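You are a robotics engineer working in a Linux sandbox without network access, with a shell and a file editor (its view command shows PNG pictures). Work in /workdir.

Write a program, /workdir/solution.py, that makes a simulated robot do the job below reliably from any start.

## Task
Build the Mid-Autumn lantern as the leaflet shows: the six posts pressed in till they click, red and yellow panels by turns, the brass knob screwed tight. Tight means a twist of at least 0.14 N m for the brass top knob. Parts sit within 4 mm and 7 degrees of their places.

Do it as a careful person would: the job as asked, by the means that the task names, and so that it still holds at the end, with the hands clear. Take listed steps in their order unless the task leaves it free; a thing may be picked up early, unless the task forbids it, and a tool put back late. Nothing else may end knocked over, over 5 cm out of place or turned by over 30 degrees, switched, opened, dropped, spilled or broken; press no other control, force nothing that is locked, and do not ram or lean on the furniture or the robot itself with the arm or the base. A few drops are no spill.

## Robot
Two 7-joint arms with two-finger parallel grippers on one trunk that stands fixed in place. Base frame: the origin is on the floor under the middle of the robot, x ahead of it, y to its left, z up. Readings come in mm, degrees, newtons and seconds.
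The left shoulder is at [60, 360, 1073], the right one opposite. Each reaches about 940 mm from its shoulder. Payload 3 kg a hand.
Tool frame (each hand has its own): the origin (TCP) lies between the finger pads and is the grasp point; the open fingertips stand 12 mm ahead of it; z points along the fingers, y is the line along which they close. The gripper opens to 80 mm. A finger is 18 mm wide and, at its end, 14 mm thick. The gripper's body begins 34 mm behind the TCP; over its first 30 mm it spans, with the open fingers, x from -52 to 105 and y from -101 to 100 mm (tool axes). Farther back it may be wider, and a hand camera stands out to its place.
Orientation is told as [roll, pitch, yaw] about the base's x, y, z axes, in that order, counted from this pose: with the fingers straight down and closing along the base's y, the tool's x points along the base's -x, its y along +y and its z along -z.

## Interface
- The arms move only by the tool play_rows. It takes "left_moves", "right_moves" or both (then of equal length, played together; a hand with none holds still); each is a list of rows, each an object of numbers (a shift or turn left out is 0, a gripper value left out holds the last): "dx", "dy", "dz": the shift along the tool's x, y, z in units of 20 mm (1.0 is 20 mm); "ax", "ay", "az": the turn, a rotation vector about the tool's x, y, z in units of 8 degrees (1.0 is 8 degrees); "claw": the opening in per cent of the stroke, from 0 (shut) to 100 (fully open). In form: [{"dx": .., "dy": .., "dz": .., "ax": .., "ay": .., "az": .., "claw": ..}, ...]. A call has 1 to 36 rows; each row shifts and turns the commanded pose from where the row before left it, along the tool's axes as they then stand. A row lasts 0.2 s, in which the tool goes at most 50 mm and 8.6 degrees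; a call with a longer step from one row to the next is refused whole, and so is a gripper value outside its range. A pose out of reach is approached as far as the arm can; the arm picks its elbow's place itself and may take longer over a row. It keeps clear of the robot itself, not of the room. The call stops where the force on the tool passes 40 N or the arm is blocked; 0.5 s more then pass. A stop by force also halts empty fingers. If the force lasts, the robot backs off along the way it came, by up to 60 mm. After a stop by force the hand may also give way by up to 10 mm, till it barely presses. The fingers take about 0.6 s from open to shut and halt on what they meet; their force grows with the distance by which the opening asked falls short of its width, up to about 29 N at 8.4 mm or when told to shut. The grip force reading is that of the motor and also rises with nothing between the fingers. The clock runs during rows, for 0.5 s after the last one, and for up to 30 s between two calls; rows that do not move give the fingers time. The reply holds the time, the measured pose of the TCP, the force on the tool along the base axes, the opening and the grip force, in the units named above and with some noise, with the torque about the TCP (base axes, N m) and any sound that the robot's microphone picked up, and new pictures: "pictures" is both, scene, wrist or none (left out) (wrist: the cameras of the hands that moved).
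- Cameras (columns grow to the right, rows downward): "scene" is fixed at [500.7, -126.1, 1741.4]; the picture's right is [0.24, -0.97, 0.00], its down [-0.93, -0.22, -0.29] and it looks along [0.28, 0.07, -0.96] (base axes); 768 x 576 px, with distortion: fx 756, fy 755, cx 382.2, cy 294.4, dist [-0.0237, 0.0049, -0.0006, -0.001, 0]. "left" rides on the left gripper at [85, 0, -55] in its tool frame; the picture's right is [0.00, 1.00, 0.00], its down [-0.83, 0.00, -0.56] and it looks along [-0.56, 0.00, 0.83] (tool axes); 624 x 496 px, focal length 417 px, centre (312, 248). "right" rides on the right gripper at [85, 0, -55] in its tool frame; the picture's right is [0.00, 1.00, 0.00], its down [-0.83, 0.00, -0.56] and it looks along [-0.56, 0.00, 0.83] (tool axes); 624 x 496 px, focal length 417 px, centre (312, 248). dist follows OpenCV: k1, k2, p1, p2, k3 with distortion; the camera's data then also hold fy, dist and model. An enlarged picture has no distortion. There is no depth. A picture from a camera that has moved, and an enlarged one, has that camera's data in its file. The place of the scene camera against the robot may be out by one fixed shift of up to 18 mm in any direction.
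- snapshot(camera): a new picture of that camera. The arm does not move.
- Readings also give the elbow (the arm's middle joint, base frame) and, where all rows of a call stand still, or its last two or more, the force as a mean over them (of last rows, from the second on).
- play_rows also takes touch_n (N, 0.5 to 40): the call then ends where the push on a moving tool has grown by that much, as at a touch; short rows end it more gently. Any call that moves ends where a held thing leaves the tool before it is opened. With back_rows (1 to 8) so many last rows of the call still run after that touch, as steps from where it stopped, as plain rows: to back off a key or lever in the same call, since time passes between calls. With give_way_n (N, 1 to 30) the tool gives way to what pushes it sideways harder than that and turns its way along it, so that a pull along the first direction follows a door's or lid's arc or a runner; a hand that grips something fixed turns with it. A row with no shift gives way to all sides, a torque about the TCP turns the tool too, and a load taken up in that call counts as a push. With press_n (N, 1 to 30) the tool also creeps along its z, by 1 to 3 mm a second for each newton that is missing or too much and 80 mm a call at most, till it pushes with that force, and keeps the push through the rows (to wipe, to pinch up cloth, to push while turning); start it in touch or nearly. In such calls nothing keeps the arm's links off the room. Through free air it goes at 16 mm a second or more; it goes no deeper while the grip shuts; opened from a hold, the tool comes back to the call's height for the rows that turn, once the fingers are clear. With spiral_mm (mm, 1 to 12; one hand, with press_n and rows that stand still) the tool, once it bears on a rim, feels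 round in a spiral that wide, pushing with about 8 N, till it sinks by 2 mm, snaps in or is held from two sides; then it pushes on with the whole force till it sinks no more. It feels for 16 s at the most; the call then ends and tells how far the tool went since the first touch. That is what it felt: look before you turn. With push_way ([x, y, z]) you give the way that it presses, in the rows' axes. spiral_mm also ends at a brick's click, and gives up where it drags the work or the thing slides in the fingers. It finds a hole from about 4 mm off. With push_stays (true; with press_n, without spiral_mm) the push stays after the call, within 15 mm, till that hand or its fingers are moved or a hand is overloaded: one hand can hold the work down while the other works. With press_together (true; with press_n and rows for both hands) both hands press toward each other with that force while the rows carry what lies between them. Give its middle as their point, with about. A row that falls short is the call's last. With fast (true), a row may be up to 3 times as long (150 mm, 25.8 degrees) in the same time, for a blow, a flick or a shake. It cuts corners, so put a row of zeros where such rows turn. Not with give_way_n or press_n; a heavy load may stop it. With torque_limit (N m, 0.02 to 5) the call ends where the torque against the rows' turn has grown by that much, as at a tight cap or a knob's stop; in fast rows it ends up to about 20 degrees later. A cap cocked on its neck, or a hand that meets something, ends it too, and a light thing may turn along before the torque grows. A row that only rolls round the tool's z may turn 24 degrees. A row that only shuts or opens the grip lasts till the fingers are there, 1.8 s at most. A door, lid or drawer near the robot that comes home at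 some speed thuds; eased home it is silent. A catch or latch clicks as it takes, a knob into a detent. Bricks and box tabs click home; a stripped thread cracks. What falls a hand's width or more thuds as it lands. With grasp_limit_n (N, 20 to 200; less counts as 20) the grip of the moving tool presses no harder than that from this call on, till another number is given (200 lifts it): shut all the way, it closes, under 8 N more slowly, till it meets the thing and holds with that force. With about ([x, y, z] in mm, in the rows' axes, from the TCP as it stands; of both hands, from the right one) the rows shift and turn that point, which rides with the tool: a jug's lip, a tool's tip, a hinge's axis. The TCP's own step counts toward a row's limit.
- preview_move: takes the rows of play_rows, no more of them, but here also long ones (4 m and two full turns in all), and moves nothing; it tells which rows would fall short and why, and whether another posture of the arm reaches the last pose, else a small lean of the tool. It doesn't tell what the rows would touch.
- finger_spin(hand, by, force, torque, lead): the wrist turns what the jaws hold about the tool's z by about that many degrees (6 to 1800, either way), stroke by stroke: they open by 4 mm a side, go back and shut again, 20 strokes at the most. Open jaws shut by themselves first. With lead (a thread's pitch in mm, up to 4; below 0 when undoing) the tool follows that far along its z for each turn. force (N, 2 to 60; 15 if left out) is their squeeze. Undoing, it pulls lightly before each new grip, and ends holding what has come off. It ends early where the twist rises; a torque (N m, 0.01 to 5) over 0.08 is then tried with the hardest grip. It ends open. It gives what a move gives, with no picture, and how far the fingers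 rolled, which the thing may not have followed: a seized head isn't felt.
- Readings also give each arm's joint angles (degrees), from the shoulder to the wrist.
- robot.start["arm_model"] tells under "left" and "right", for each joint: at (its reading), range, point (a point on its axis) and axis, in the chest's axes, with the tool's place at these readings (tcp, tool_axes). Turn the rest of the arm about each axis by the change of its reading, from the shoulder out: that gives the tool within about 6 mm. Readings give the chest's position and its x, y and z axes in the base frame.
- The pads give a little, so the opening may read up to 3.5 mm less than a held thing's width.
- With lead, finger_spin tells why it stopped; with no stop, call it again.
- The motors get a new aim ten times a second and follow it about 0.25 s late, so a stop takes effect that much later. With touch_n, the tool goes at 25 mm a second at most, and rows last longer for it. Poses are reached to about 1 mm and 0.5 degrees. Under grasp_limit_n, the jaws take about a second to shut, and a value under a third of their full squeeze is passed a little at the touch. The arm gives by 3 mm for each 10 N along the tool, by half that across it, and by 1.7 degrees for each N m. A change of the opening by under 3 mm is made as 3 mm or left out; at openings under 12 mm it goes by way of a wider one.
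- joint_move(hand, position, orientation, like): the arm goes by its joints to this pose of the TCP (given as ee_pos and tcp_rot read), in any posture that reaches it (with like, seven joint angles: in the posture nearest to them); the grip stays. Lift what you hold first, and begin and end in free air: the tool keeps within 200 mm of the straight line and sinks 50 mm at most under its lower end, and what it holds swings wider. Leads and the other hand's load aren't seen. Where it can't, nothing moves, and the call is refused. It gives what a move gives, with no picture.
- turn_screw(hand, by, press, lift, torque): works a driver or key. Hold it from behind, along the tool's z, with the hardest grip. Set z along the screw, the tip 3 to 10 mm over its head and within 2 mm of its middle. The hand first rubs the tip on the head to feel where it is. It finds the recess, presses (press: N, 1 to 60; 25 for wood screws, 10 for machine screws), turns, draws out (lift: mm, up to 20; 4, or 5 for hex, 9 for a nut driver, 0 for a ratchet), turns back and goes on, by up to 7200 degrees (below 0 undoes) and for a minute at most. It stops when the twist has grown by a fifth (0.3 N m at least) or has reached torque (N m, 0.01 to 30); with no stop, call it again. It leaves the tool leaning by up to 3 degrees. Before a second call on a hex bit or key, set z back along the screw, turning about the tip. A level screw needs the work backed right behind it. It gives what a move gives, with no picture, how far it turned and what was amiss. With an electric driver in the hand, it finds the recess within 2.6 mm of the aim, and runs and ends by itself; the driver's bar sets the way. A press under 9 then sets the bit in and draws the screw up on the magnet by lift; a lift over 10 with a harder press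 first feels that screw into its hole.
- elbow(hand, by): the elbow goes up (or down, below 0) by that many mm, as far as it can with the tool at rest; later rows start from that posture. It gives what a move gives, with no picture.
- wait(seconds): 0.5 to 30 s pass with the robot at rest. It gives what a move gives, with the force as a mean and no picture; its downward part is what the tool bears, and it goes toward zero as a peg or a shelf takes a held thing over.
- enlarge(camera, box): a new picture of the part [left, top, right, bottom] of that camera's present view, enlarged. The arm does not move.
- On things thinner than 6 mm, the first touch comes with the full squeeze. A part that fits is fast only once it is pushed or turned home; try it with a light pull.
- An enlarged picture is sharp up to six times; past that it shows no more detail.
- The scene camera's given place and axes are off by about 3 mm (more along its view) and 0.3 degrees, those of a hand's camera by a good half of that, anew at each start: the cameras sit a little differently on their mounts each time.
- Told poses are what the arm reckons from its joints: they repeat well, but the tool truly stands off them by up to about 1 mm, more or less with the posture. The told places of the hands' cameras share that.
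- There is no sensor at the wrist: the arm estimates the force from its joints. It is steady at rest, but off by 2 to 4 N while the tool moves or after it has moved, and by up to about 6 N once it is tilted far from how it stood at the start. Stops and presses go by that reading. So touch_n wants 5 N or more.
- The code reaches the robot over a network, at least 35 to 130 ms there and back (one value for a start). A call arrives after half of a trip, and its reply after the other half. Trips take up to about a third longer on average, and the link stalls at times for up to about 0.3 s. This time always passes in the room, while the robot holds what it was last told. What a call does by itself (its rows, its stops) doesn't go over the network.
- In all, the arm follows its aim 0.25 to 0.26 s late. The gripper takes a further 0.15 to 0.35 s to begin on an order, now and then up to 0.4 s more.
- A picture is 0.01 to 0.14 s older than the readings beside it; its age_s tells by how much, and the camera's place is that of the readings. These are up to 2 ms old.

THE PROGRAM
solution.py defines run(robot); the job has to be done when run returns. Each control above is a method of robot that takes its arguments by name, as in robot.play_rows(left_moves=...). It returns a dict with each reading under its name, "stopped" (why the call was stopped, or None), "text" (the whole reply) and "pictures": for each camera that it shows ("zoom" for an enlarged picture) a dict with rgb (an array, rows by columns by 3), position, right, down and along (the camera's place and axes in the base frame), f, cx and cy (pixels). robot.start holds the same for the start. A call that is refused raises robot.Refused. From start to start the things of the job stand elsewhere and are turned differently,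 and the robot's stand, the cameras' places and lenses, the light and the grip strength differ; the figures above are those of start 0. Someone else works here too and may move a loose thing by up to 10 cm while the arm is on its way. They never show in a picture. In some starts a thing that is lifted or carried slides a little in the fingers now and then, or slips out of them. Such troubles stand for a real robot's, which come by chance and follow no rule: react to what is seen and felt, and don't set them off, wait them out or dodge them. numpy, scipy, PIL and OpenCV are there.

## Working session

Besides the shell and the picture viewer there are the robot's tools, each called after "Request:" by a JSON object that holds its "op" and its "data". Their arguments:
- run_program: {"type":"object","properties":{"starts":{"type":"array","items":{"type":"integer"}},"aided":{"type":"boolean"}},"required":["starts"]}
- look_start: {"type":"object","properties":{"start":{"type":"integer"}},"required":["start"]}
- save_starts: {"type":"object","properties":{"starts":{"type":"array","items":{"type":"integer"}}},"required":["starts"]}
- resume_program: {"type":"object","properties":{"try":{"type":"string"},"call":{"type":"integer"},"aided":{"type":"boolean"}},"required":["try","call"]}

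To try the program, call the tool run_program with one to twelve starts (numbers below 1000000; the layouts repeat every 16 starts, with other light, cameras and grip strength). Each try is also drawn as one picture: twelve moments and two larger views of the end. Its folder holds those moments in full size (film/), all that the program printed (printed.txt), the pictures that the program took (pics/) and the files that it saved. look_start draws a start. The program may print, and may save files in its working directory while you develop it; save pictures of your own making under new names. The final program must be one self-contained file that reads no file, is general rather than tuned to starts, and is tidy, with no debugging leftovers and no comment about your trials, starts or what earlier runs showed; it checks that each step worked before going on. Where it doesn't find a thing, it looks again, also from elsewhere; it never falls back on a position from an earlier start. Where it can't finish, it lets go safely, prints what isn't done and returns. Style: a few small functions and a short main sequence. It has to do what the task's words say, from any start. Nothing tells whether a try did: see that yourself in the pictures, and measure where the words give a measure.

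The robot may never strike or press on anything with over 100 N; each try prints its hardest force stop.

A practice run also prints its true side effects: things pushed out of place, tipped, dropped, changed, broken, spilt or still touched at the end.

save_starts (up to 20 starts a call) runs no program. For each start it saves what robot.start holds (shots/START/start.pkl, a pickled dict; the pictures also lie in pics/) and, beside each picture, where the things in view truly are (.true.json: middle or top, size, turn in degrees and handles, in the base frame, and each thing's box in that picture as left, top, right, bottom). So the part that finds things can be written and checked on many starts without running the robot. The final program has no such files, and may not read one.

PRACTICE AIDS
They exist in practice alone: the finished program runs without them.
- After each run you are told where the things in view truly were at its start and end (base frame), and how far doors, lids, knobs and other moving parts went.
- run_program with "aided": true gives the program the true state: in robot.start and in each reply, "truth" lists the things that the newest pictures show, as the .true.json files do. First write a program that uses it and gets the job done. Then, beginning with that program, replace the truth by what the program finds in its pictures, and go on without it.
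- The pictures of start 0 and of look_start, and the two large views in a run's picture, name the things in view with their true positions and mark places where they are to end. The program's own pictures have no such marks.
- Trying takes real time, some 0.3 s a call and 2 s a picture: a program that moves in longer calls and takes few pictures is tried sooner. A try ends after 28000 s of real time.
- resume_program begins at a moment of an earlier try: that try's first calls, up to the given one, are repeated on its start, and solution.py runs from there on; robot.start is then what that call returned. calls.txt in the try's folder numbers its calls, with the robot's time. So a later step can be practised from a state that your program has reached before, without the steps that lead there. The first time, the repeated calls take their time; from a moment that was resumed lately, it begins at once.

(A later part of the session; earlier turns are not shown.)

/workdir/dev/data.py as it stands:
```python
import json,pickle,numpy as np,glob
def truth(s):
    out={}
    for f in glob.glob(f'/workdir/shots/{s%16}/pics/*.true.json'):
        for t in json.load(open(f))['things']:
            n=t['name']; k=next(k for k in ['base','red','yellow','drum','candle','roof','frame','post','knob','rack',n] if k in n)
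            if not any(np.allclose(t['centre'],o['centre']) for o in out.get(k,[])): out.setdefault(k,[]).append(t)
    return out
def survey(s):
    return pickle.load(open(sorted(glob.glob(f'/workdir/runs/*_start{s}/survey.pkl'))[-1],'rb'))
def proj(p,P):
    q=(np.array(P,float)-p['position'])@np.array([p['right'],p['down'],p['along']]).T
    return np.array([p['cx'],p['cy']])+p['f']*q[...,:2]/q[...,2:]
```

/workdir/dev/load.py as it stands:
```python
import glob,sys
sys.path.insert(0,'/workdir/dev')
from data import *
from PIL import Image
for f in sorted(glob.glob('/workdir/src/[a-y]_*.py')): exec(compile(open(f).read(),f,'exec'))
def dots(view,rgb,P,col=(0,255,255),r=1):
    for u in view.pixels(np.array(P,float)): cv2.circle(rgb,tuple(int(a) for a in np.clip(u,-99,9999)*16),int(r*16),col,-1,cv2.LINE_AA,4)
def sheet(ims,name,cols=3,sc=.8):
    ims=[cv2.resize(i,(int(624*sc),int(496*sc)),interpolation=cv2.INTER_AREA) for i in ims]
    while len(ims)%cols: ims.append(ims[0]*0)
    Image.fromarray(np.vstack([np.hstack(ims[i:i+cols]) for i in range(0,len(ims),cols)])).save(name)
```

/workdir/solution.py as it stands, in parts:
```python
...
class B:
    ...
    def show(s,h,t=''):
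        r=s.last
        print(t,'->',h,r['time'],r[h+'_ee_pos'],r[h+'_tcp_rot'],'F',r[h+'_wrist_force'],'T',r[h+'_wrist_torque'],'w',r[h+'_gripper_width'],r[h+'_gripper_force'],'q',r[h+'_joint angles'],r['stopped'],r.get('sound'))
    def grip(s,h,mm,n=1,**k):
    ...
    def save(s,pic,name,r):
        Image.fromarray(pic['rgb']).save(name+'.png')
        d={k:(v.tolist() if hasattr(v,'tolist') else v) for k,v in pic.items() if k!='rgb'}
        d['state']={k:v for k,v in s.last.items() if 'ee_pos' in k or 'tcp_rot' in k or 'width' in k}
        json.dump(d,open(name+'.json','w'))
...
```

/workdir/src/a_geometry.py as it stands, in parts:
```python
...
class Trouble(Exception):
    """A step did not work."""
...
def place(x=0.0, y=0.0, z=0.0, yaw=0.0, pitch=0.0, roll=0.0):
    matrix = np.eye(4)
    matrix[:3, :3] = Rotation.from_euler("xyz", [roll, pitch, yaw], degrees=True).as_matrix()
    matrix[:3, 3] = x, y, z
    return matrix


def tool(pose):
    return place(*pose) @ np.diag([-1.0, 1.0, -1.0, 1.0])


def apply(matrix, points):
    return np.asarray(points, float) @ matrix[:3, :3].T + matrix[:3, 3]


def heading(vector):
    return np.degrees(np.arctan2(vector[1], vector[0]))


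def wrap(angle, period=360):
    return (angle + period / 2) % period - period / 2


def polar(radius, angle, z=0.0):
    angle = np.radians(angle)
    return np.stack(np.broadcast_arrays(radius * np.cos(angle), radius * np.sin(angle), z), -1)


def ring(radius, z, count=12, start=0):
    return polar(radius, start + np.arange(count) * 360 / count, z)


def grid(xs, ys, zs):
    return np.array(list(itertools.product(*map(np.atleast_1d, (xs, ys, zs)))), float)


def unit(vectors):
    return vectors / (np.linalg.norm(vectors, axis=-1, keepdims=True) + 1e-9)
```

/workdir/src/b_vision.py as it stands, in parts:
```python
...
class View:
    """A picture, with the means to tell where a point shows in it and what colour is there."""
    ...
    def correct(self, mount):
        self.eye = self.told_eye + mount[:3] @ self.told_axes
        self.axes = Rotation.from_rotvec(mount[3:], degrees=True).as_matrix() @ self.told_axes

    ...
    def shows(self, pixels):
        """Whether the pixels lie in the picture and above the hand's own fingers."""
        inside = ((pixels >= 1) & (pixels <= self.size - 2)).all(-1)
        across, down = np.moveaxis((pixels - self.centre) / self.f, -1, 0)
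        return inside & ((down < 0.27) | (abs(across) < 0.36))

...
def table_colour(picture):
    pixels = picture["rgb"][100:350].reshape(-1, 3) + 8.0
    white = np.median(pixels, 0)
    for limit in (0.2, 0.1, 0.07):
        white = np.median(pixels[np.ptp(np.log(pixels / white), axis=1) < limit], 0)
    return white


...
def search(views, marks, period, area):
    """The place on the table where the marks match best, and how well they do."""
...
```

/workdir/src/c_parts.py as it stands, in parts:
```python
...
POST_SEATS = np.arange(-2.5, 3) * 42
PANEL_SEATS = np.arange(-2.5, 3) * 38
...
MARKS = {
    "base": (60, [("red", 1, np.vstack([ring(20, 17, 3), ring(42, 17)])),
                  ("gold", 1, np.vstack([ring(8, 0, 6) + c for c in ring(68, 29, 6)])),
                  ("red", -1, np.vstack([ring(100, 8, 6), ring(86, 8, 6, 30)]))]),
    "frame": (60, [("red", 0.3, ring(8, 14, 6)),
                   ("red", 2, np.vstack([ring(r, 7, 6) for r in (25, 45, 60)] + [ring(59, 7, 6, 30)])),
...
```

View /workdir/tmp/m.png

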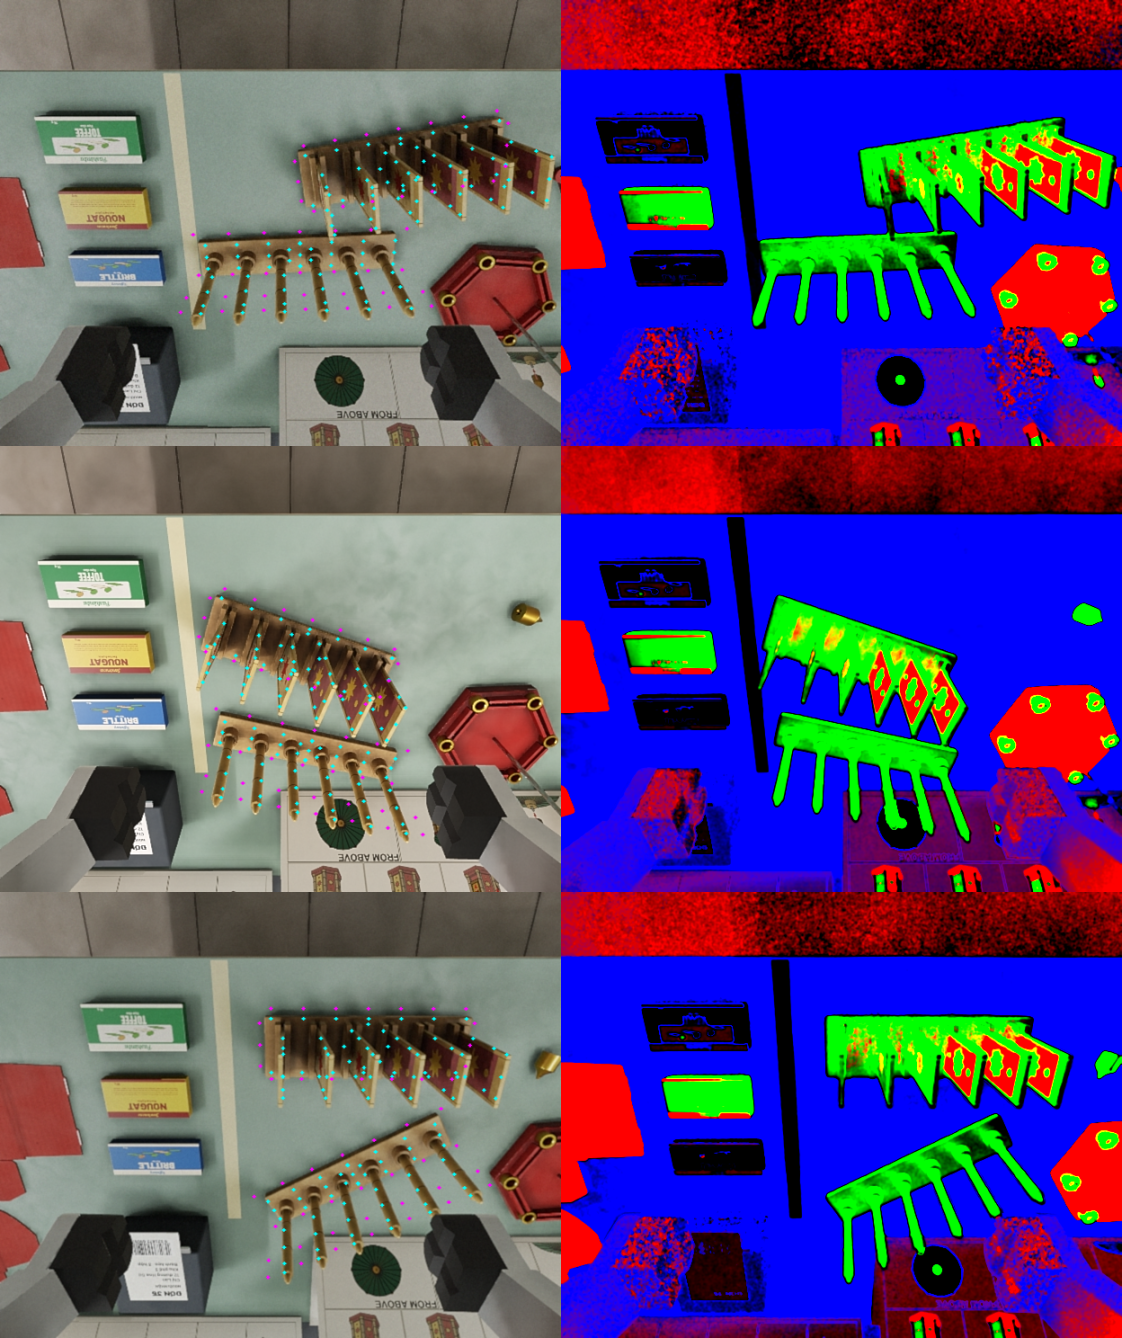

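```bash
cd /workdir; cat >> src/b_vision.py <<'E'

# An edge is a row of: point (3), direction (3), radius, tone (3), facing (3).
# Seen from the camera the thing lies to the left of the direction and is stronger in the tone.
# With a radius the point lies on an axis, and the edge is the outline of a rod round it.
# An edge with a facing shows only from that side.

def edges(points, directions, tone, radius=0.0, facing=(0, 0, 0)):
    rows = np.zeros((len(points), 13))
    rows[:, :3], rows[:, 3:6], rows[:, 6], rows[:, 7:10], rows[:, 10:] = points, directions, radius, tone, facing
    return rows


def circle(radius, z, tone, count=32, middle=(0, 0, 0), side=0):
    """A rim seen from above; with side 1 only its near half, with -1 only its far half."""
    facing = side * ring(1, 0, count)
    return edges(ring(radius, z, count) + middle, ring(1, 0, count, 90), tone, facing=facing)


def line(start, end, tone, count=12, radius=0.0):
    return edges(np.linspace(start, end, count), unit(np.subtract(end, start)), tone, radius)


def rod(radius, low, high, tone, count=12):
    ends = (0, 0, low), (0, 0, high)
    return np.vstack([line(*ends, tone, count, radius), line(*ends[::-1], tone, count, radius)])


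def outline(view, model, at):
    """The pixels of a model's edges, the way out of the thing there, and pixels per mm."""
    points, along = apply(at, model[:, :3]), model[:, 3:6] @ at[:3, :3].T
    sight = points - view.eye
    points = points + model[:, 6:7] * unit(np.cross(sight, along))
    pixels = view.pixels(points)
    tangent = unit(view.pixels(points + 0.01 * along) - pixels)
    shown = view.shows(pixels) & ((unit(sight) * (model[:, 10:] @ at[:3, :3].T)).sum(1) <= 0)
    return pixels, tangent[:, ::-1] * (-1, 1), shown * view.f / np.maximum(sight @ view.axes[2], 1)


def trace(view, model, at, window):
    """Looks for each edge within the window (mm). Gives pixel, normal and mm per pixel (0: not seen)."""
    pixels, normals, scale = outline(view, model, at)
    reach = max(2, int(window * scale.max()))
    steps = np.arange(-reach - 1, reach + 2)
    u, v = np.moveaxis(pixels[:, None] + normals[:, None] * steps[:, None], -1, 0).astype("f4")
    profile = (cv2.remap(view.rgb, u, v, cv2.INTER_LINEAR, borderMode=cv2.BORDER_REPLICATE) * model[:, None, 7:10]).sum(2)
    drop = profile[:, :-2] - profile[:, 2:]
    peak = np.argmax(drop * np.exp(-0.5 * (steps[1:-1] / reach) ** 2), 1)
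    inner = np.clip(peak, 1, 2 * reach - 1)
    a, b, c = (drop[np.arange(len(peak)), inner + i] for i in (-1, 0, 1))
    offset = inner - reach + np.clip(0.5 * (a - c) / (a - 2 * b + c - 1e-9), -0.5, 0.5)
    seen = (peak == inner) & (b > 0.035) & (scale > 0)
    return pixels + normals * offset[:, None], normals, seen / np.maximum(scale, 1e-9), scale > 0


def fit(views, model, at, play, window=4.0, mount=None):
    """Fits a model's edges to the pictures.

    play tells how far the thing may be from its given place: along and about its own x, y, z.
    With mount, the camera's mounting is fitted too. Gives the place and the share of edges that agree.
    """
    play = np.r_[play, np.zeros(6) if mount is None else (2, 2, 2, 0.5, 0.5, 0.5)]
    free = play > 0

    def unpack(x):
        full = np.zeros(12)
        full[free] = x * play[free]
        if mount is not None:
            mount[:] = full[6:]
            for view in views:
                view.correct(mount)
        return at @ place(*full[:3], *full[5:2:-1])

    def misfit(x):
        now = unpack(x)
        gaps = [((outline(view, model, now)[0] - found) * normals).sum(1) * scale
                for view, (found, normals, scale, _) in zip(views, traces)]
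        return np.concatenate(gaps + [0.15 * x])

    x = np.zeros(free.sum())
    for width in window * np.array([1, 0.7, 0.45, 0.25, 0.15]) + 0.2:
        traces = [trace(view, model, unpack(x), width) for view in views]
        x = least_squares(misfit, x, loss="cauchy", f_scale=width / 4, diff_step=1e-4, x_scale=1 / play[free]).x
    seen, shown = (np.concatenate([t[i] for t in traces]) for i in (2, 3))
    agree = (seen > 0) & (abs(misfit(x)[:len(seen)]) < 0.25 + 0.5 * seen)
    return unpack(x), agree.sum() / max(shown.sum(), 0.4 * len(shown))

E
cat >> src/c_parts.py <<'E'

LIGHT, DARK = np.array([0.4, 0.4, 0.2]), np.array([-0.4, -0.4, -0.2])
WARM, RED, BRASS = np.array([1.5, 0, -1.5]), np.array([1.5, -1.5, 0]), np.array([0, 1.0, 0])


def turned(model, at):
    rows = model.copy()
    rows[:, :3] = apply(at, model[:, :3])
    rows[:, 3:6], rows[:, 10:] = model[:, 3:6] @ at[:3, :3].T, model[:, 10:] @ at[:3, :3].T
    return rows


def six(model):
    return np.vstack([turned(model, place(yaw=angle)) for angle in SIXTHS])


EDGES = {
    "base": six(circle(9.3, 29, BRASS, 20, (68, 0, 0))),
    "frame": np.vstack([six(np.vstack([circle(4, 8, -RED - LIGHT, 12, (68, 0, 0)),
                                       line((62, 20.5, 8), (48.8, 43.4, 8), RED, 8)])),
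                        circle(3.2, 14, DARK, 24)]),
    "roof": np.vstack([circle(79, 3, (-1, 0, 0), 48, side=1), circle(13, 42, WARM), circle(3.2, 42, DARK, 24)]),
    "drum": np.vstack([circle(27, 67, LIGHT, 40), circle(3.05, 79, DARK)]),
    "candle": np.vstack([circle(9, 84, LIGHT), circle(3.05, 84, DARK), circle(19, 14, LIGHT, side=1)]),
    "post": np.vstack([rod(6, 45, 116, WARM, 16), circle(6, 120, LIGHT, 24, side=1), rod(3.4, 122, 126, WARM, 3)]),
    "panel": np.vstack([line((-22, -2, 116), (22, -2, 116), LIGHT, 16), line((22, 2, 116), (-22, 2, 116), LIGHT, 16),
                        line((24, -1.2, 116), (24, 1.2, 116), LIGHT, 5), line((-24, 1.2, 116), (-24, -1.2, 116), LIGHT, 5)]),
}
E
cat > tmp/t3.py <<'E'
exec(open('/workdir/dev/load.py').read())
def pic(n):
    d=json.load(open(n+'.json')); d['rgb']=np.array(Image.open(n+'.png').convert('RGB')); return d
S=survey(0); W={h:np.mean([table_colour(p) for g,p in S if g==h],0) for h in('left','right')}
cal={'left':np.load('tmp/calL.npy'),'right':np.load('tmp/calR.npy')}; print(cal)
T=truth(0); ims=[]
def go(k,names,at,play,h,mount=None,win=4):
    P=[pic('runs/005_start0/'+n) for n in names]; V=[View(p,W[h],cal[h]) for p in P]
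    M,q=fit(V,EDGES[k],at,play,win,mount); print(k,names,M[:3,3].round(2),Rotation.from_matrix(M[:3,:3]).as_euler('xyz',degrees=True).round(2),round(q,2),mount if mount is None else mount.round(2))
    if len(names)==1:
        im=P[0]['rgb'].copy(); px,n,s=outline(V[0],EDGES[k],M)
        for u in px[s>0]: cv2.circle(im,tuple(int(a) for a in u*16),20,(0,255,255),-1,cv2.LINE_AA,4)
        ims.append(im)
at=lambda k,i=0,z=720:place(*T[k][i]['centre'][:2],z,T[k][i]['yaw'])
go('base',['baseA','baseB','baseC'],at('base'),(5,5,0,0,0,3),'right',np.zeros(6))
for k,h in[('frame','right'),('roof','left'),('drum','left'),('candle','left')]:
    for n in 'AB': go(k,[k+n],at(k),(5,5,0,0,0,3*(k=='frame')),h)
    go(k,[k+'A',k+'B'],at(k),(5,5,3,0,0,3*(k=='frame')),h)
go('post',['postA'],place(757,-244,732),(5,5,0,0,0,0),'right')
go('post',['postA_0'],place(757,-244,732),(5,5,0,0,0,0),'right')
go('panel',['rackA'],place(644,-207,732,9),(5,5,0,0,0,2),'right')
go('panel',['rackA_0'],place(644,-207,732,9),(5,5,0,0,0,2),'right')
sheet(ims,'tmp/m.png',4,.7)
E
python tmp/t3.py
```

```text
{'left': array([ 0.89275322, -0.52204755, -2.13491442,  0.02189245, -0.00747444,
        0.04158106]), 'right': array([ 0.12550359,  1.41622398, -0.20699839,  0.04094198, -0.33851984,
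        0.04289203])}
base ['baseA', 'baseB', 'baseC'] [823.79 -40.55 720.  ] [  0.     0.   -94.47] 0.83 [ 1.52  1.42 -0.69  0.02 -0.1  -0.23]
frame ['frameA'] [655.69  75.44 720.  ] [  0.     0.   -89.86] 1.0 None
frame ['frameB'] [658.53  73.99 720.  ] [  0.     0.   -89.68] 0.88 None
frame ['frameA', 'frameB'] [655.53  75.3  720.84] [  0.     0.   -89.86] 0.57 None
roof ['roofA'] [804.84 195.71 720.  ] [  0.   0. -90.] 0.6 None
roof ['roofB'] [804.9  195.38 720.  ] [  0.   0. -90.] 0.43 None
roof ['roofA', 'roofB'] [804.35 195.78 720.59] [  0.   0. -90.] 0.51 None
drum ['drumA'] [665.01 267.3  720.  ] [ 0.  0. 13.] 0.82 None
drum ['drumB'] [664.55 267.51 720.  ] [ 0.  0. 13.] 1.0 None
drum ['drumA', 'drumB'] [664.27 267.54 720.72] [ 0.  0. 13.] 0.91 None
candle ['candleA'] [674.66 192.55 720.  ] [0. 0. 8.] 0.81 None
candle ['candleB'] [674.4  192.72 720.  ] [0. 0. 8.] 0.99 None
candle ['candleA', 'candleB'] [674.21 192.72 720.61] [0. 0. 8.] 0.83 None
post ['postA'] [ 758.8  -243.79  732.  ] [0. 0. 0.] 0.94 None
post ['postA_0'] [ 758.84 -243.89  732.  ] [0. 0. 0.] 1.0 None
panel ['rackA'] [ 644.78 -205.44  732.  ] [0.  0.  9.6] 0.95 None
panel ['rackA_0'] [ 644.57 -205.12  732.  ] [0.   0.   8.62] 0.9 None
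```

View /workdir/tmp/m.png

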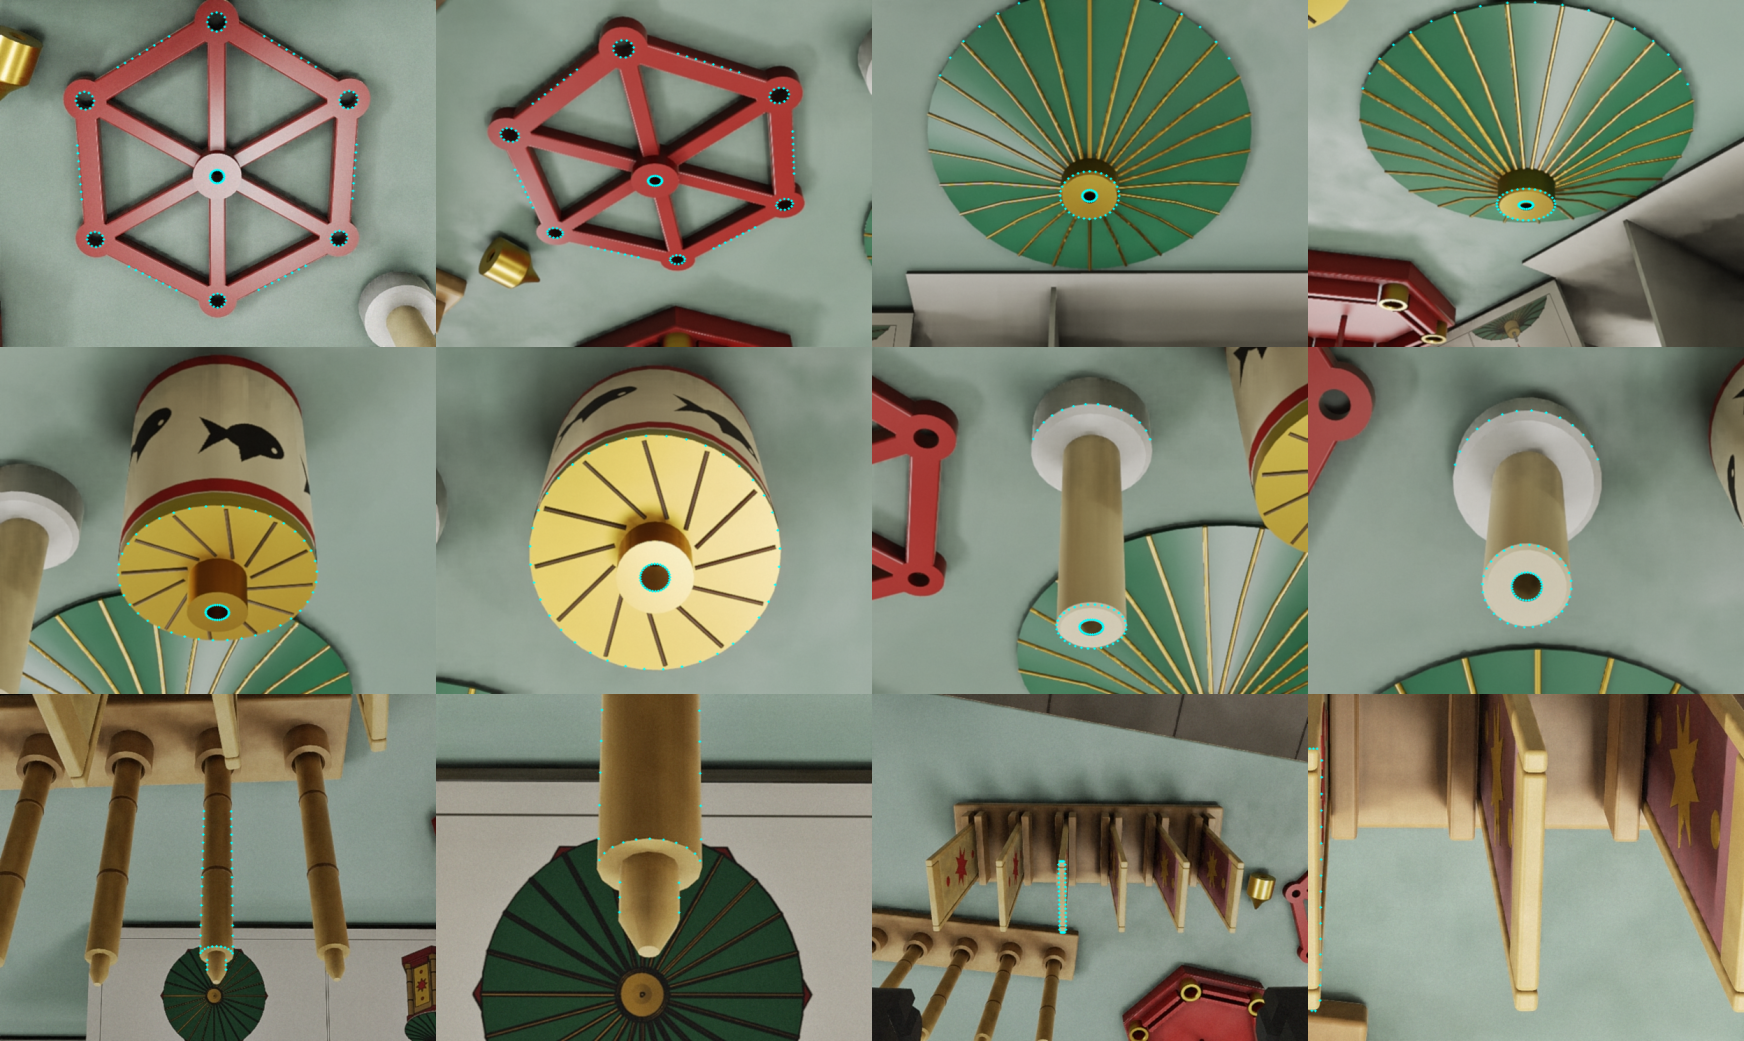

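```bash
cd /workdir; cat > src/d_hand.py <<'E'

# ---------------------------------------------------------------- the hands

CLEAR = 945.0  # nothing in the workplace is as tall as this


def hand_boxes(opening):
    """The hand as boxes (low corner, high corner) in the tool frame; the finger pads come first."""
    gap = opening / 2
    fingers = [((-9, gap, -7), (9, gap + 14, 12)), ((-10, gap + 1, -20), (10, gap + 20, -7)),
               ((-11, gap + 1, -34), (11, gap + 26, -20))]
    mirrored = [((a[0], -b[1], a[2]), (b[0], -a[1], b[2])) for a, b in fingers]
    return np.array(fingers + mirrored + [
        ((-20, -101, -107), (20, 101, -34)), ((-52, -15, -88), (-20, 15, -45)),
        ((72, -15, -80), (100, 15, -46)), ((20, -15, -92), (90, 15, -70)),
        ((-44, -44, -260), (44, 44, -107))], float)


class Hand:
    def __init__(self, robot, side):
        self.robot, self.side, self.state = robot, side, robot.start
        self.sign = 1 if side == "left" else -1
        self.shoulder = np.array([60.0, 360.0 * self.sign, 1073.0])
        self.white, self.mount = None, np.zeros(6)
        self.aim = self.measured()
        self.pose = self.pose_of(self.aim)

    def read(self, name):
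        return self.state[f"{self.side}_{name}"]

    def measured(self):
        return tool([*self.read("ee_pos"), *self.read("tcp_rot")[::-1]])

    def mid_yaw(self, point):
        """The yaw at which the last joint is in the middle of its range."""
        return heading(point - self.shoulder) - 45 * self.sign

    def pose_of(self, matrix):
        middle = self.mid_yaw(matrix[:3, 3])
        yaw = middle + wrap(heading(matrix[:3, 1]) - 90 - middle)
        pitch = np.degrees(np.arctan2(-matrix[:3, 2] @ polar(1, yaw), -matrix[2, 2]))
        return np.r_[matrix[:3, 3], yaw, pitch]

    def ease(self, pose):
        """Roughly how far (mm) a pose lies within the arm's reach."""
        wrist = apply(tool(pose), (0, 0, -207)) - self.shoulder
        axis = tool(pose)[:3, 2]
        along = wrist @ axis
        stretch = np.hypot(along, np.linalg.norm(wrist - along * axis) - 88)
        return min(712 - stretch, 3 * (150 - abs(pose[3] - self.mid_yaw(pose[:3]))))

    def rows(self, poses, pace, turn=7):
        rows, aim, last = [], self.aim, self.pose
        for goal in poses:
            change = np.subtract(goal, last)
            count = max(np.linalg.norm(change[:3]) / pace, np.linalg.norm(change[3:]) / turn)
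            for pose in np.linspace(last, goal, int(count) + 2)[1:]:
                step, aim = np.linalg.inv(aim) @ tool(pose), tool(pose)
                values = np.r_[step[:3, 3] / 20, Rotation.from_matrix(step[:3, :3]).as_rotvec(degrees=True) / 8]
                rows.append(dict(zip(("dx", "dy", "dz", "ax", "ay", "az"), values.tolist())))
            last = goal
        return rows

    def reaches(self, *poses):
        reply = self.robot.preview_move(**{self.side + "_moves": self.rows(poses, 150, 30)})
        return "fall short" not in reply["text"]

    def play(self, rows, **options):
        for first in range(0, len(rows), 36):
            self.state = self.robot.play_rows(**{self.side + "_moves": rows[first:first + 36]}, **options)
            if self.state["stopped"]:
                break
        return self.state["stopped"]

    def resync(self):
        self.aim = self.measured()
        self.pose = self.pose_of(self.aim)

    def slide(self, *poses, pace=40, **options):
        """Moves through the poses in straight lines. Gives the reason if it was stopped."""
        stopped = self.play(self.rows(poses, pace) + [{}] * 2, **options)
        self.pose = np.array(poses[-1], float)
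        self.aim = tool(self.pose)
        if stopped or abs(np.linalg.inv(self.aim) @ self.measured() - np.eye(4))[:3].max() > 1.0:
            self.resync()
        return stopped

    def move(self, *poses, **options):
        for path in (poses, poses[-1:]):
            stopped = self.slide(*path, **options)
            if stopped:
                raise Trouble(f"the {self.side} arm was stopped: {stopped}")
            if np.allclose(self.pose, poses[-1]):
                break

    def travel(self, pose, hang=20):
        """Goes to a pose over the top of everything, with so much hanging below the tool."""
        self.move(at_height(self.pose, CLEAR + hang), at_height(pose, CLEAR + hang), pose)

    def rest(self):
        self.travel([480, 450 * self.sign, 1080, 0, 0])

    def grip(self, opening):
        self.play([{"claw": opening / 0.8}] + [{}] * 2)
        return self.read("gripper_width")

    def snapshot(self):
        picture = self.robot.snapshot(camera=self.side)["pictures"][self.side]
        if self.white is None:
            self.white = table_colour(picture)
        self.lens = picture["f"], np.array([picture["cx"], picture["cy"]]), np.array(picture["rgb"].shape[1::-1])
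        return View(picture, self.white, self.mount)

    def close_up(self, points, margin=12):
        """An enlarged picture that holds the points."""
        f, centre, size = self.lens
        local = apply(np.linalg.inv(self.measured() @ CAMERA), points)
        pixels = centre + f * local[:, :2] / local[:, 2:]
        half = max((np.ptp(pixels, axis=0) / 2 + margin * f / local[:, 2].mean()) / size) * size
        half = np.clip(half, size / 12, size / 2)
        middle = np.clip((pixels.min(0) + pixels.max(0)) / 2, half, size - half)
        box = np.r_[middle - half, middle + half].round().astype(int).tolist()
        return View(self.robot.enlarge(camera=self.side, box=box)["pictures"]["zoom"], self.white, self.mount)


CAMERA = place(85, 0, -55, pitch=-34.2) @ place(yaw=90)


def at_height(pose, least):
    return np.r_[pose[:2], max(pose[2], least), pose[3:]]


def raised(pose, by):
    return pose + np.array([0, 0, by, 0, 0])


def watching(point, distance, yaw, pitch):
    """The pose from which the hand's camera looks straight at a point."""
    return np.r_[point - apply(tool([0, 0, 0, yaw, pitch]) @ CAMERA, (0, 0, distance)), yaw, pitch]

E
cat >> src/c_parts.py <<'E'

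# ---------------------------------------------------------------- the room that the parts take

def tube(radius, low, high):
    count = max(4, int(radius * 1.3))
    return np.vstack([ring(radius, z, count) for z in np.linspace(low, high, 2 + int((high - low) / 5))])


def slab(x, y, low, high):
    spread = lambda a, b: np.linspace(a, b, 2 + int((b - a) / 7))
    return grid(spread(-x, x), spread(-y, y), spread(low, high))


BULK = {
    "base": np.vstack([tube(2.5, 17, 204), tube(77, 5, 29), ring(83, 17, 6), ring(45, 17, 30)]),
    "candle": np.vstack([tube(19, 0, 14), tube(9, 14, 84)]),
    "drum": np.vstack([tube(27, 0, 67), ring(17, 67, 20), tube(8, 67, 79)]),
    "frame": np.vstack([ring(77, 8, 6), tube(11, 14, 14)] + [ring(r, 8, 6) for r in range(16, 75, 5)] + [ring(66, 8, 60)]),
    "roof": np.vstack([ring(r, 3 + (79 - r) * 0.42, int(r * 1.2)) for r in range(79, 15, -7)] + [tube(13, 29, 42)]),
    "knob": np.vstack([tube(11, 0, 19), tube(3, 24, 32)]),
    "post": np.vstack([tube(6, 0, 120), tube(3.4, 123, 126), ring(1.2, 131, 4)]),
    "panel": slab(24, 2, 0, 116),
    "post rack": np.vstack([slab(22, 127, 12, 12), slab(10, 115, 28, 28)]),
    "panel rack": np.vstack([slab(35, 114, 12, 12), slab(28, 105, 32, 32)]),
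}
LYING = place(-9.5, 0, 11, pitch=90)  # the knob on its side, seen from the table under its middle
BULK["lying knob"] = apply(LYING, BULK["knob"])
MARKS["lying knob"] = (360, [("bare", -1, ring(5, 11, 6)),
                             ("bare", -1, grid((-8, 0, 8), (-9.5, 9.5), 11)), ("bare", -1, grid((13, 16, 19), 0, 11)),
                             ("bare", 1, grid((-7, 0, 7), (-13, 13), 11)), ("bare", 1, grid(-12.5, (-8, 0, 8), 11)),
                             ("bare", 1, np.vstack([grid(14, (-9.5, 9.5), 11), grid(19, (-6, 6), 11), grid(25, 0, 11)]))])

E
cat > src/e_bench.py <<'E'

# ---------------------------------------------------------------- the workplace

WHOLE_TABLE = (570, 900), (-540, 500)


def kind(name):
    return name.rstrip("0123456789 ")


def clearance(pose, opening, cloud):
    """The least distance from the hand to the points and to the table."""
    boxes = hand_boxes(opening)
    local = apply(np.linalg.inv(tool(pose)), cloud[np.hypot(*(cloud[:, :2] - pose[:2]).T) < 220])[:, None]
    outside = np.maximum(boxes[:, 0] - local, local - boxes[:, 1])
    gaps = np.linalg.norm(np.maximum(outside, 0), axis=2) + np.minimum(outside.max(2), 0)
    up = tool(pose)[2, :3]
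    lowest = pose[2] + np.minimum(boxes[6:, 0] * up, boxes[6:, 1] * up).sum(1).min()
    return min(gaps.min(initial=99), lowest - TABLE)


class Bench:
    """The hands, and where each thing is."""

    def __init__(self, robot):
        self.left, self.right = self.hands = Hand(robot, "left"), Hand(robot, "right")
        self.loose, self.fitted, self.fence = {}, {}, np.zeros((0, 3))

    def where(self, name):
        return self.loose["base"] @ self.fitted[name] if name in self.fitted else self.loose[name]

    def cloud(self, *without):
        names = [name for name in [*self.loose, *self.fitted] if name not in without]
        return np.vstack([self.fence] + [apply(self.where(name), BULK[kind(name)]) for name in names])

    def use(self, hand):
        """Gets the other hand out of the way."""
        other = self.left if hand is self.right else self.right
        if other.pose[1] * other.sign < 440 or other.pose[0] > 490:
            other.rest()
        return hand

    def overview(self, hand, y):
        self.use(hand).travel([600, y, 1085, 0, 10])
        return hand.snapshot()

    def survey(self):
        return [self.overview(hand, y) for hand, y in
                ((self.right, -330), (self.right, -90), (self.left, 50), (self.left, 290))]


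def find_all(bench):
    views = bench.survey()
    for name in ("base", "frame", "roof", "drum", "candle", "post rack", "panel rack"):
        period, marks = MARKS[name]
        bench.loose[name], score = search(views, marks, period, WHOLE_TABLE)
        print(name, bench.loose[name][:2, 3], score)
    bench.loose["lying knob"], score = max((search([v], MARKS["knob"][1], 1, WHOLE_TABLE) for v in views), key=lambda r: r[1])
    for i in range(6):
        bench.loose[f"post {i}"] = bench.loose["post rack"] @ place(0, POST_SEATS[i], 12)
        bench.loose[f"panel {i}"] = bench.loose["panel rack"] @ place(0, PANEL_SEATS[i], 12)
    cloud = bench.cloud()
    (_, right, _), (back, left, _) = cloud.min(0) - 30, cloud.max(0) + (12, 30, 0)
    bench.fence = np.vstack([grid(back, np.arange(right, left, 12), np.arange(TABLE, 1000, 12)),
                             grid(np.arange(560, back, 12), (right, left), np.arange(TABLE, TABLE + 90, 12))])
    return views


def calibrate(bench, hand):
    """Finds how the camera sits on the hand, from pictures of the frame taken all round."""
    frame = bench.loose["frame"]
    middle = bench.use(hand).mid_yaw(frame[:3, 3])
    views = []
    for turn, pitch, distance in ((-135, 5, 350), (-45, 30, 420), (45, 0, 350), (135, 30, 330)):
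        hand.travel(watching(frame[:3, 3], distance, middle + turn, pitch))
        views.append(hand.close_up(apply(frame, ring(80, 8))))
    mount = np.zeros(6)
    frame, _ = fit(views, EDGES["frame"], frame, (9, 9, 0, 0, 0, 4), 7)
    frame, agree = fit(views, EDGES["frame"], frame, (3, 3, 0.5, 0, 0, 2), 4, mount)
    print(hand.side, "mount", mount.round(2), agree, frame[:3, 3].round(2), heading(frame[:, 0]))
    hand.mount, bench.loose["frame"] = mount, frame

E
cat > dev/build.py <<'E'
# build.py [main file] : concatenates src/[a-y]_*.py (+ dev hooks and an experiment's main) into solution.py
import sys,glob
text=''.join(open(f).read() for f in sorted(glob.glob('/workdir/src/[a-y]_*.py')))
for f in sys.argv[1:]: text+='\n'+open(f).read()
open('/workdir/solution.py','w').write(text); compile(text,'solution.py','exec'); print(text.count('\n'),'lines')
E
cat > dev/hooks.py <<'E'
import pickle, time
from PIL import Image
np.set_printoptions(precision=2, suppress=True, linewidth=200)
class Spy:
    """dev only: numbers the calls, logs them, keeps the pictures"""
    def __init__(s, robot, first=0): s.r, s.start, s.Refused, s.n = robot, robot.start, robot.Refused, first; s.log=open('log.txt','w'); globals()['SPY']=s
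    def __getattr__(s, name):
        def call(**k):
            t=time.time(); r = getattr(s.r, name)(**k); s.n += 1
            h = 'left' if 'left_moves' in k or 'left' in (k.get('hand'), k.get('camera')) else 'right'
            opts = {a: b for a, b in k.items() if 'moves' not in a}
            if name in ('snapshot','enlarge'):
                for p in r['pictures'].values(): p['n']=s.n
                line=''
            elif name=='preview_move': line=r['text'][:150].replace('\n',' ')
            else: line = f"t{r['time']} {r[h+'_ee_pos']} {r[h+'_tcp_rot']} F{r[h+'_wrist_force']} w{r[h+'_gripper_width']} g{r[h+'_gripper_force']} q{r[h+'_joint angles']} {r['stopped'] or ''} {[(a,b) for a,b in r.items() if 'sound' in a]}"
            s.log.write(f"{s.n} {h[0]} {name} {len(k.get(h+'_moves',[]))} {opts} {line} [{time.time()-t:.1f}s]\n"); s.log.flush(); s.last=r
            return r
        return call
_View = View
class View(_View):
    def __init__(s, picture, white, mount):
        super().__init__(picture, white, mount); s.raw = picture['rgb']; s.n = picture.get('n',0)
        pickle.dump((dict(picture, rgb=cv2.imencode('.png',picture['rgb'])[1]), white, mount.copy()), open(f'v{s.n:04d}.pkl', 'wb'))
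_fit = fit
def fit(views, model, at, *a, **k):
    out, agree = _fit(views, model, at, *a, **k)
    for v in views:
        im = v.raw.copy(); px, _, sc = outline(v, model, out)
        for u in px[sc > 0]: cv2.circle(im, tuple(int(c) for c in np.clip(u,-99,9999) * 16), 20, (0, 255, 255), -1, cv2.LINE_AA, 4)
        cv2.putText(im, f'{v.n} {agree:.2f}', (5, 490), 0, 0.8, (255, 255, 255), 2)
        Image.fromarray(im).save(f'f{v.n:04d}.jpg', quality=88)
    SPY.log.write(f'   fit {[v.n for v in views]} {out[:3,3]} rpy{Rotation.from_matrix(out[:3,:3]).as_euler("xyz",degrees=True)} moved{out[:3,3]-at[:3,3]} agree {agree:.2f}\n')
    return out, agree
def dump(bench, name='bench'):
    pickle.dump(dict(n=SPY.n, bench={k:v for k,v in bench.__dict__.items() if k not in('left','right','hands')}, hands=[{k:v for k,v in h.__dict__.items() if k not in('robot','state')} for h in bench.hands]), open(name+'.pkl','wb'))
    print('dump', name, 'after call', SPY.n)
def restore(robot, d):
    bench = Bench(Spy(robot, d['n'])); bench.__dict__.update(d['bench'])
    for h, s in zip(bench.hands, d['hands']): h.__dict__.update(s)
    return bench
E
cat > dev/x1.py <<'E'
def run(robot):
    bench=Bench(Spy(robot))
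    find_all(bench)
    calibrate(bench,bench.left); calibrate(bench,bench.right)
    dump(bench)
E
python dev/build.py dev/hooks.py dev/x1.py
```

```text
589 lines
```

Request:
{"op": "run_program", "data": {"starts": [0]}}

```text
start 0: the program ran to its end; ended at 70 s after 30 calls; force stops 0; side effects: none; picture: runs/008_start0/film.png
truly, at the start (base frame, mm): lantern base middle [824.0, -41.0, 822.0], turned -94.0 degrees; red silk panel middle [626.0, -97.0, 790.0], turned 9.0 degrees; yellow silk panel middle [644.0, -207.0, 790.0], turned 9.0 degrees; red silk panel middle [632.0, -132.0, 790.0], turned 9.0 degrees; shadow drum middle [664.0, 267.0, 759.0], turned 13.0 degrees; yellow silk panel middle [650.0, -244.0, 790.0], turned 9.0 degrees; red silk panel middle [638.0, -169.0, 790.0], turned 9.0 degrees; yellow silk panel middle [657.0, -284.0, 790.0], turned 9.0 degrees; green lantern roof middle [805.0, 195.0, 741.0], turned -90.0 degrees; electric candle middle [674.0, 192.0, 762.0], turned 8.0 degrees; six-sided top frame middle [655.0, 75.0, 727.0], turned -90.0 degrees; bamboo post middle [755.0, -202.0, 797.0], turned 3.0 degrees; bamboo post middle [757.0, -244.0, 797.0], turned 3.0 degrees; bamboo post middle [759.0, -286.0, 797.0], turned 3.0 degrees; bamboo post middle [761.0, -328.0, 797.0], turned 3.0 degrees; bamboo post middle [763.0, -370.0, 797.0], turned 3.0 degrees
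truly, at the end (base frame, mm): lantern base middle [824.0, -41.0, 822.0], turned -94.0 degrees; red silk panel middle [626.0, -97.0, 790.0], turned 9.0 degrees; yellow silk panel middle [644.0, -207.0, 790.0], turned 9.0 degrees; red silk panel middle [632.0, -132.0, 790.0], turned 9.0 degrees; shadow drum middle [664.0, 267.0, 759.0], turned 13.0 degrees; yellow silk panel middle [650.0, -244.0, 790.0], turned 9.0 degrees; red silk panel middle [638.0, -169.0, 790.0], turned 9.0 degrees; yellow silk panel middle [657.0, -284.0, 790.0], turned 9.0 degrees; green lantern roof middle [805.0, 195.0, 741.0], turned -90.0 degrees; electric candle middle [674.0, 192.0, 762.0], turned 8.0 degrees; six-sided top frame middle [655.0, 75.0, 727.0], turned -90.0 degrees; bamboo post middle [755.0, -202.0, 797.0], turned 3.0 degrees; bamboo post middle [757.0, -244.0, 797.0], turned 3.0 degrees; bamboo post middle [759.0, -286.0, 797.0], turned 3.0 degrees; bamboo post middle [761.0, -328.0, 797.0], turned 3.0 degrees; bamboo post middle [763.0, -370.0, 797.0], turned 3.0 degrees
base [822.5 -42.5] 0.9505510040629415
frame [654.3  76.2] 1.0000000016055124
roof [807.5 193.7] 0.8715631520056826
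drum [665.6 265. ] 0.9247010498450546
candle [673.7 191.3] 0.9082742317643745
post rack [ 757.5 -305. ] 0.9508448765482024
panel rack [ 640.7 -190.6] 0.7797991200418117
left mount [ 0.72 -1.52 -1.62  0.12  0.1   0.21] 0.9652777777777778 [655.02  75.01 719.77] 30.284409111730465
right mount [ 0.34 -0.08 -0.21  0.18 -0.27  0.09] 0.9826388888888888 [655.19  75.09 719.89] 30.16110052231696
dump bench after call 30
```

```bash
cd /workdir; cat runs/008_start0/log.txt | cut -c1-260; cat >> dev/load.py <<'E'
def view(run,n,mount=None):
    p,w,m=pickle.load(open(glob.glob(f'/workdir/runs/{run}*/v{n:04d}.pkl')[0],'rb')); p['rgb']=cv2.imdecode(p['rgb'],1)
    v=View(p,w,m if mount is None else mount); v.raw=p['rgb']; return v
def overlay(v,model,M):
    im=v.raw.copy(); px,n,s=outline(v,model,M)
    for u in px[s>0]: cv2.circle(im,tuple(int(a) for a in np.clip(u,-99,9999)*16),20,(0,255,255),-1,cv2.LINE_AA,4)
    return im
def rpy(M): return Rotation.from_matrix(M[:3,:3]).as_euler('xyz',degrees=True)
np.set_printoptions(precision=2, suppress=True, linewidth=200)
E
```

```text
1 l play_rows 12 {} t3.0 [479.9, 450.1, 1080.1] [0.0, 0.0, 0.0] F[-1.4, 1.1, -0.4] w79.9 g0.1 q[-2.2, -21.2, -9.2, 139.3, -3.8, 61.7, -9.0]  [] [2.8s]
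2 r play_rows 7 {} t5.0 [599.5, -330.4, 1085.3] [-0.1, 9.9, 0.1] F[-0.9, -0.5, -0.5] w79.9 g0.0 q[-0.2, 4.0, 3.3, 109.6, 0.2, 76.3, 2.9]  [] [2.1s]
3 r snapshot 0 {'camera': 'right'}  [1.0s]
4 r play_rows 11 {} t8.1 [599.7, -89.8, 1085.5] [-0.1, 9.9, 0.1] F[-0.5, -0.8, 0.2] w79.9 g0.1 q[13.4, 15.1, 13.4, 95.4, 0.9, 78.8, 26.3]  [] [3.3s]
5 r snapshot 0 {'camera': 'right'}  [0.6s]
6 r play_rows 14 {} t11.7 [479.6, -450.2, 1079.8] [0.1, -0.1, 0.0] F[-0.1, 0.5, 1.1] w79.9 g0.1 q[-4.7, -21.1, -6.9, 139.4, -2.7, 61.4, -9.9]  [] [3.5s]
7 l play_rows 15 {} t15.3 [599.8, 49.6, 1085.1] [-0.1, 10.2, 0.0] F[-0.9, 0.9, -1.8] w79.9 g0.0 q[17.4, 18.7, 12.9, 90.4, 1.1, 80.2, 29.8]  [] [4.4s]
8 l snapshot 0 {'camera': 'left'}  [0.7s]
9 l play_rows 11 {} t18.4 [599.7, 289.7, 1084.7] [-0.1, 10.2, 0.0] F[-0.4, 0.6, -0.2] w79.9 g0.0 q[3.5, 4.8, 3.6, 108.6, 1.1, 76.7, 6.8]  [] [3.5s]
10 l snapshot 0 {'camera': 'left'}  [1.0s]
11 l play_rows 34 {} t31.5 [736.6, 36.2, 964.2] [0.1, 4.8, 154.7] F[-0.3, 1.6, 0.3] w79.9 g0.0 q[3.4, 44.0, 31.3, 76.5, -24.3, 61.1, -167.9]  [] [13.6s]
12 l enlarge 0 {'camera': 'left', 'box': [184, 143, 435, 342]}  [0.9s]
13 l play_rows 18 {} t35.9 [647.8, 61.6, 1049.9] [0.0, 29.8, -115.6] F[0.9, 1.1, -0.5] w79.9 g0.1 q[23.8, 23.8, 13.2, 91.2, -36.0, 75.0, -67.0]  [] [4.9s]
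14 l play_rows 3 {} t37.1 [647.6, 62.4, 1048.8] [0.0, 29.8, -115.6] F[0.7, 0.8, -0.3] w79.9 g0.0 q[23.7, 23.7, 13.2, 91.5, -36.0, 74.8, -66.9]  [] [1.5s]
15 l enlarge 0 {'camera': 'left', 'box': [195, 154, 429, 339]}  [0.9s]
16 l play_rows 18 {} t41.5 [552.9, 124.8, 954.3] [-0.1, 0.0, -25.4] F[-0.9, 0.7, 0.4] w79.9 g0.1 q[17.4, 8.5, 8.1, 126.4, -1.6, 45.2, 1.2]  [] [3.7s]
17 l enlarge 0 {'camera': 'left', 'box': [192, 149, 431, 339]}  [0.6s]
18 l play_rows 18 {} t45.8 [663.6, 96.1, 958.3] [0.1, 30.0, 64.4] F[-0.2, 0.1, -1.2] w79.9 g0.1 q[13.6, 29.0, 3.5, 96.2, 31.4, 63.8, 64.8]  [] [5.1s]
19 l enlarge 0 {'camera': 'left', 'box': [162, 128, 461, 366]}  [0.9s]
   fit [12, 15, 17, 19] [655.04  74.91 720.  ] rpy[ 0.    0.   30.11] moved[ 0.74 -1.29  0.  ] agree 0.40
   fit [12, 15, 17, 19] [655.02  75.01 719.77] rpy[ 0.    0.   30.28] moved[-0.02  0.1  -0.23] agree 0.97
20 l play_rows 15 {} t50.0 [479.4, 449.8, 1080.2] [0.1, 0.1, 0.1] F[0.5, 0.0, -1.2] w79.9 g0.1 q[2.9, -21.6, -13.9, 139.3, -5.8, 61.9, -7.3]  [] [4.3s]
21 r play_rows 20 {} t54.7 [601.4, 148.4, 963.1] [0.1, 4.9, -53.9] F[0.2, -0.4, 0.1] w79.9 g0.1 q[30.7, 42.1, 16.3, 74.2, -6.7, 64.4, 99.6]  [] [5.0s]
22 r enlarge 0 {'camera': 'right', 'box': [185, 143, 436, 342]}  [1.0s]
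23 r play_rows 18 {} t57.3 [634.2, 114.8, 1007.1] [0.0, 17.8, -7.8] F[0.3, 0.6, -0.2] w79.9 g0.3 q[30.4, 66.3, 22.9, 23.2, -7.6, 104.1, 49.0]  [] [2.8s]
24 r play_rows 9 {} t58.1 [633.7, 113.6, 1008.2] [0.0, 17.7, -6.9] F[0.4, 0.5, -0.4] w79.9 g0.1 q[30.0, 65.1, 22.9, 25.2, -7.6, 103.5, 48.1]  [] [0.9s]
25 r enlarge 0 {'camera': 'right', 'box': [146, 124, 399, 326]}  [0.6s]
26 r play_rows 24 {} t60.9 [640.4, 99.2, 1002.7] [0.3, 16.1, 6.4] F[-1.0, -0.1, -0.5] w79.9 g0.0 q[32.9, 62.9, 10.0, 28.1, -0.2, 103.0, 32.3]  [] [2.7s]
27 r play_rows 20 {} t65.5 [721.7, -14.9, 955.4] [-0.2, 0.2, 126.3] F[-0.1, 0.3, 0.0] w79.9 g0.1 q[12.8, 44.7, 21.7, 71.9, -16.7, 66.2, -90.8]  [] [5.6s]
28 r enlarge 0 {'camera': 'right', 'box': [193, 149, 432, 338]}  [0.6s]
29 r play_rows 18 {} t69.8 [636.7, 62.3, 958.8] [0.1, 29.8, -143.7] F[0.0, -1.0, 2.0] w79.9 g0.0 q[2.8, 31.9, 33.9, 107.9, -43.5, 19.2, -150.0]  [] [5.0s]
30 r enlarge 0 {'camera': 'right', 'box': [163, 127, 461, 364]}  [0.9s]
   fit [22, 25, 28, 30] [653.73  73.24 719.77] rpy[ 0.    0.   30.05] moved[-1.29 -1.77  0.  ] agree 0.31
   fit [22, 25, 28, 30] [655.19  75.09 719.89] rpy[ 0.    0.   30.16] moved[1.46 1.85 0.12] agree 0.98
```

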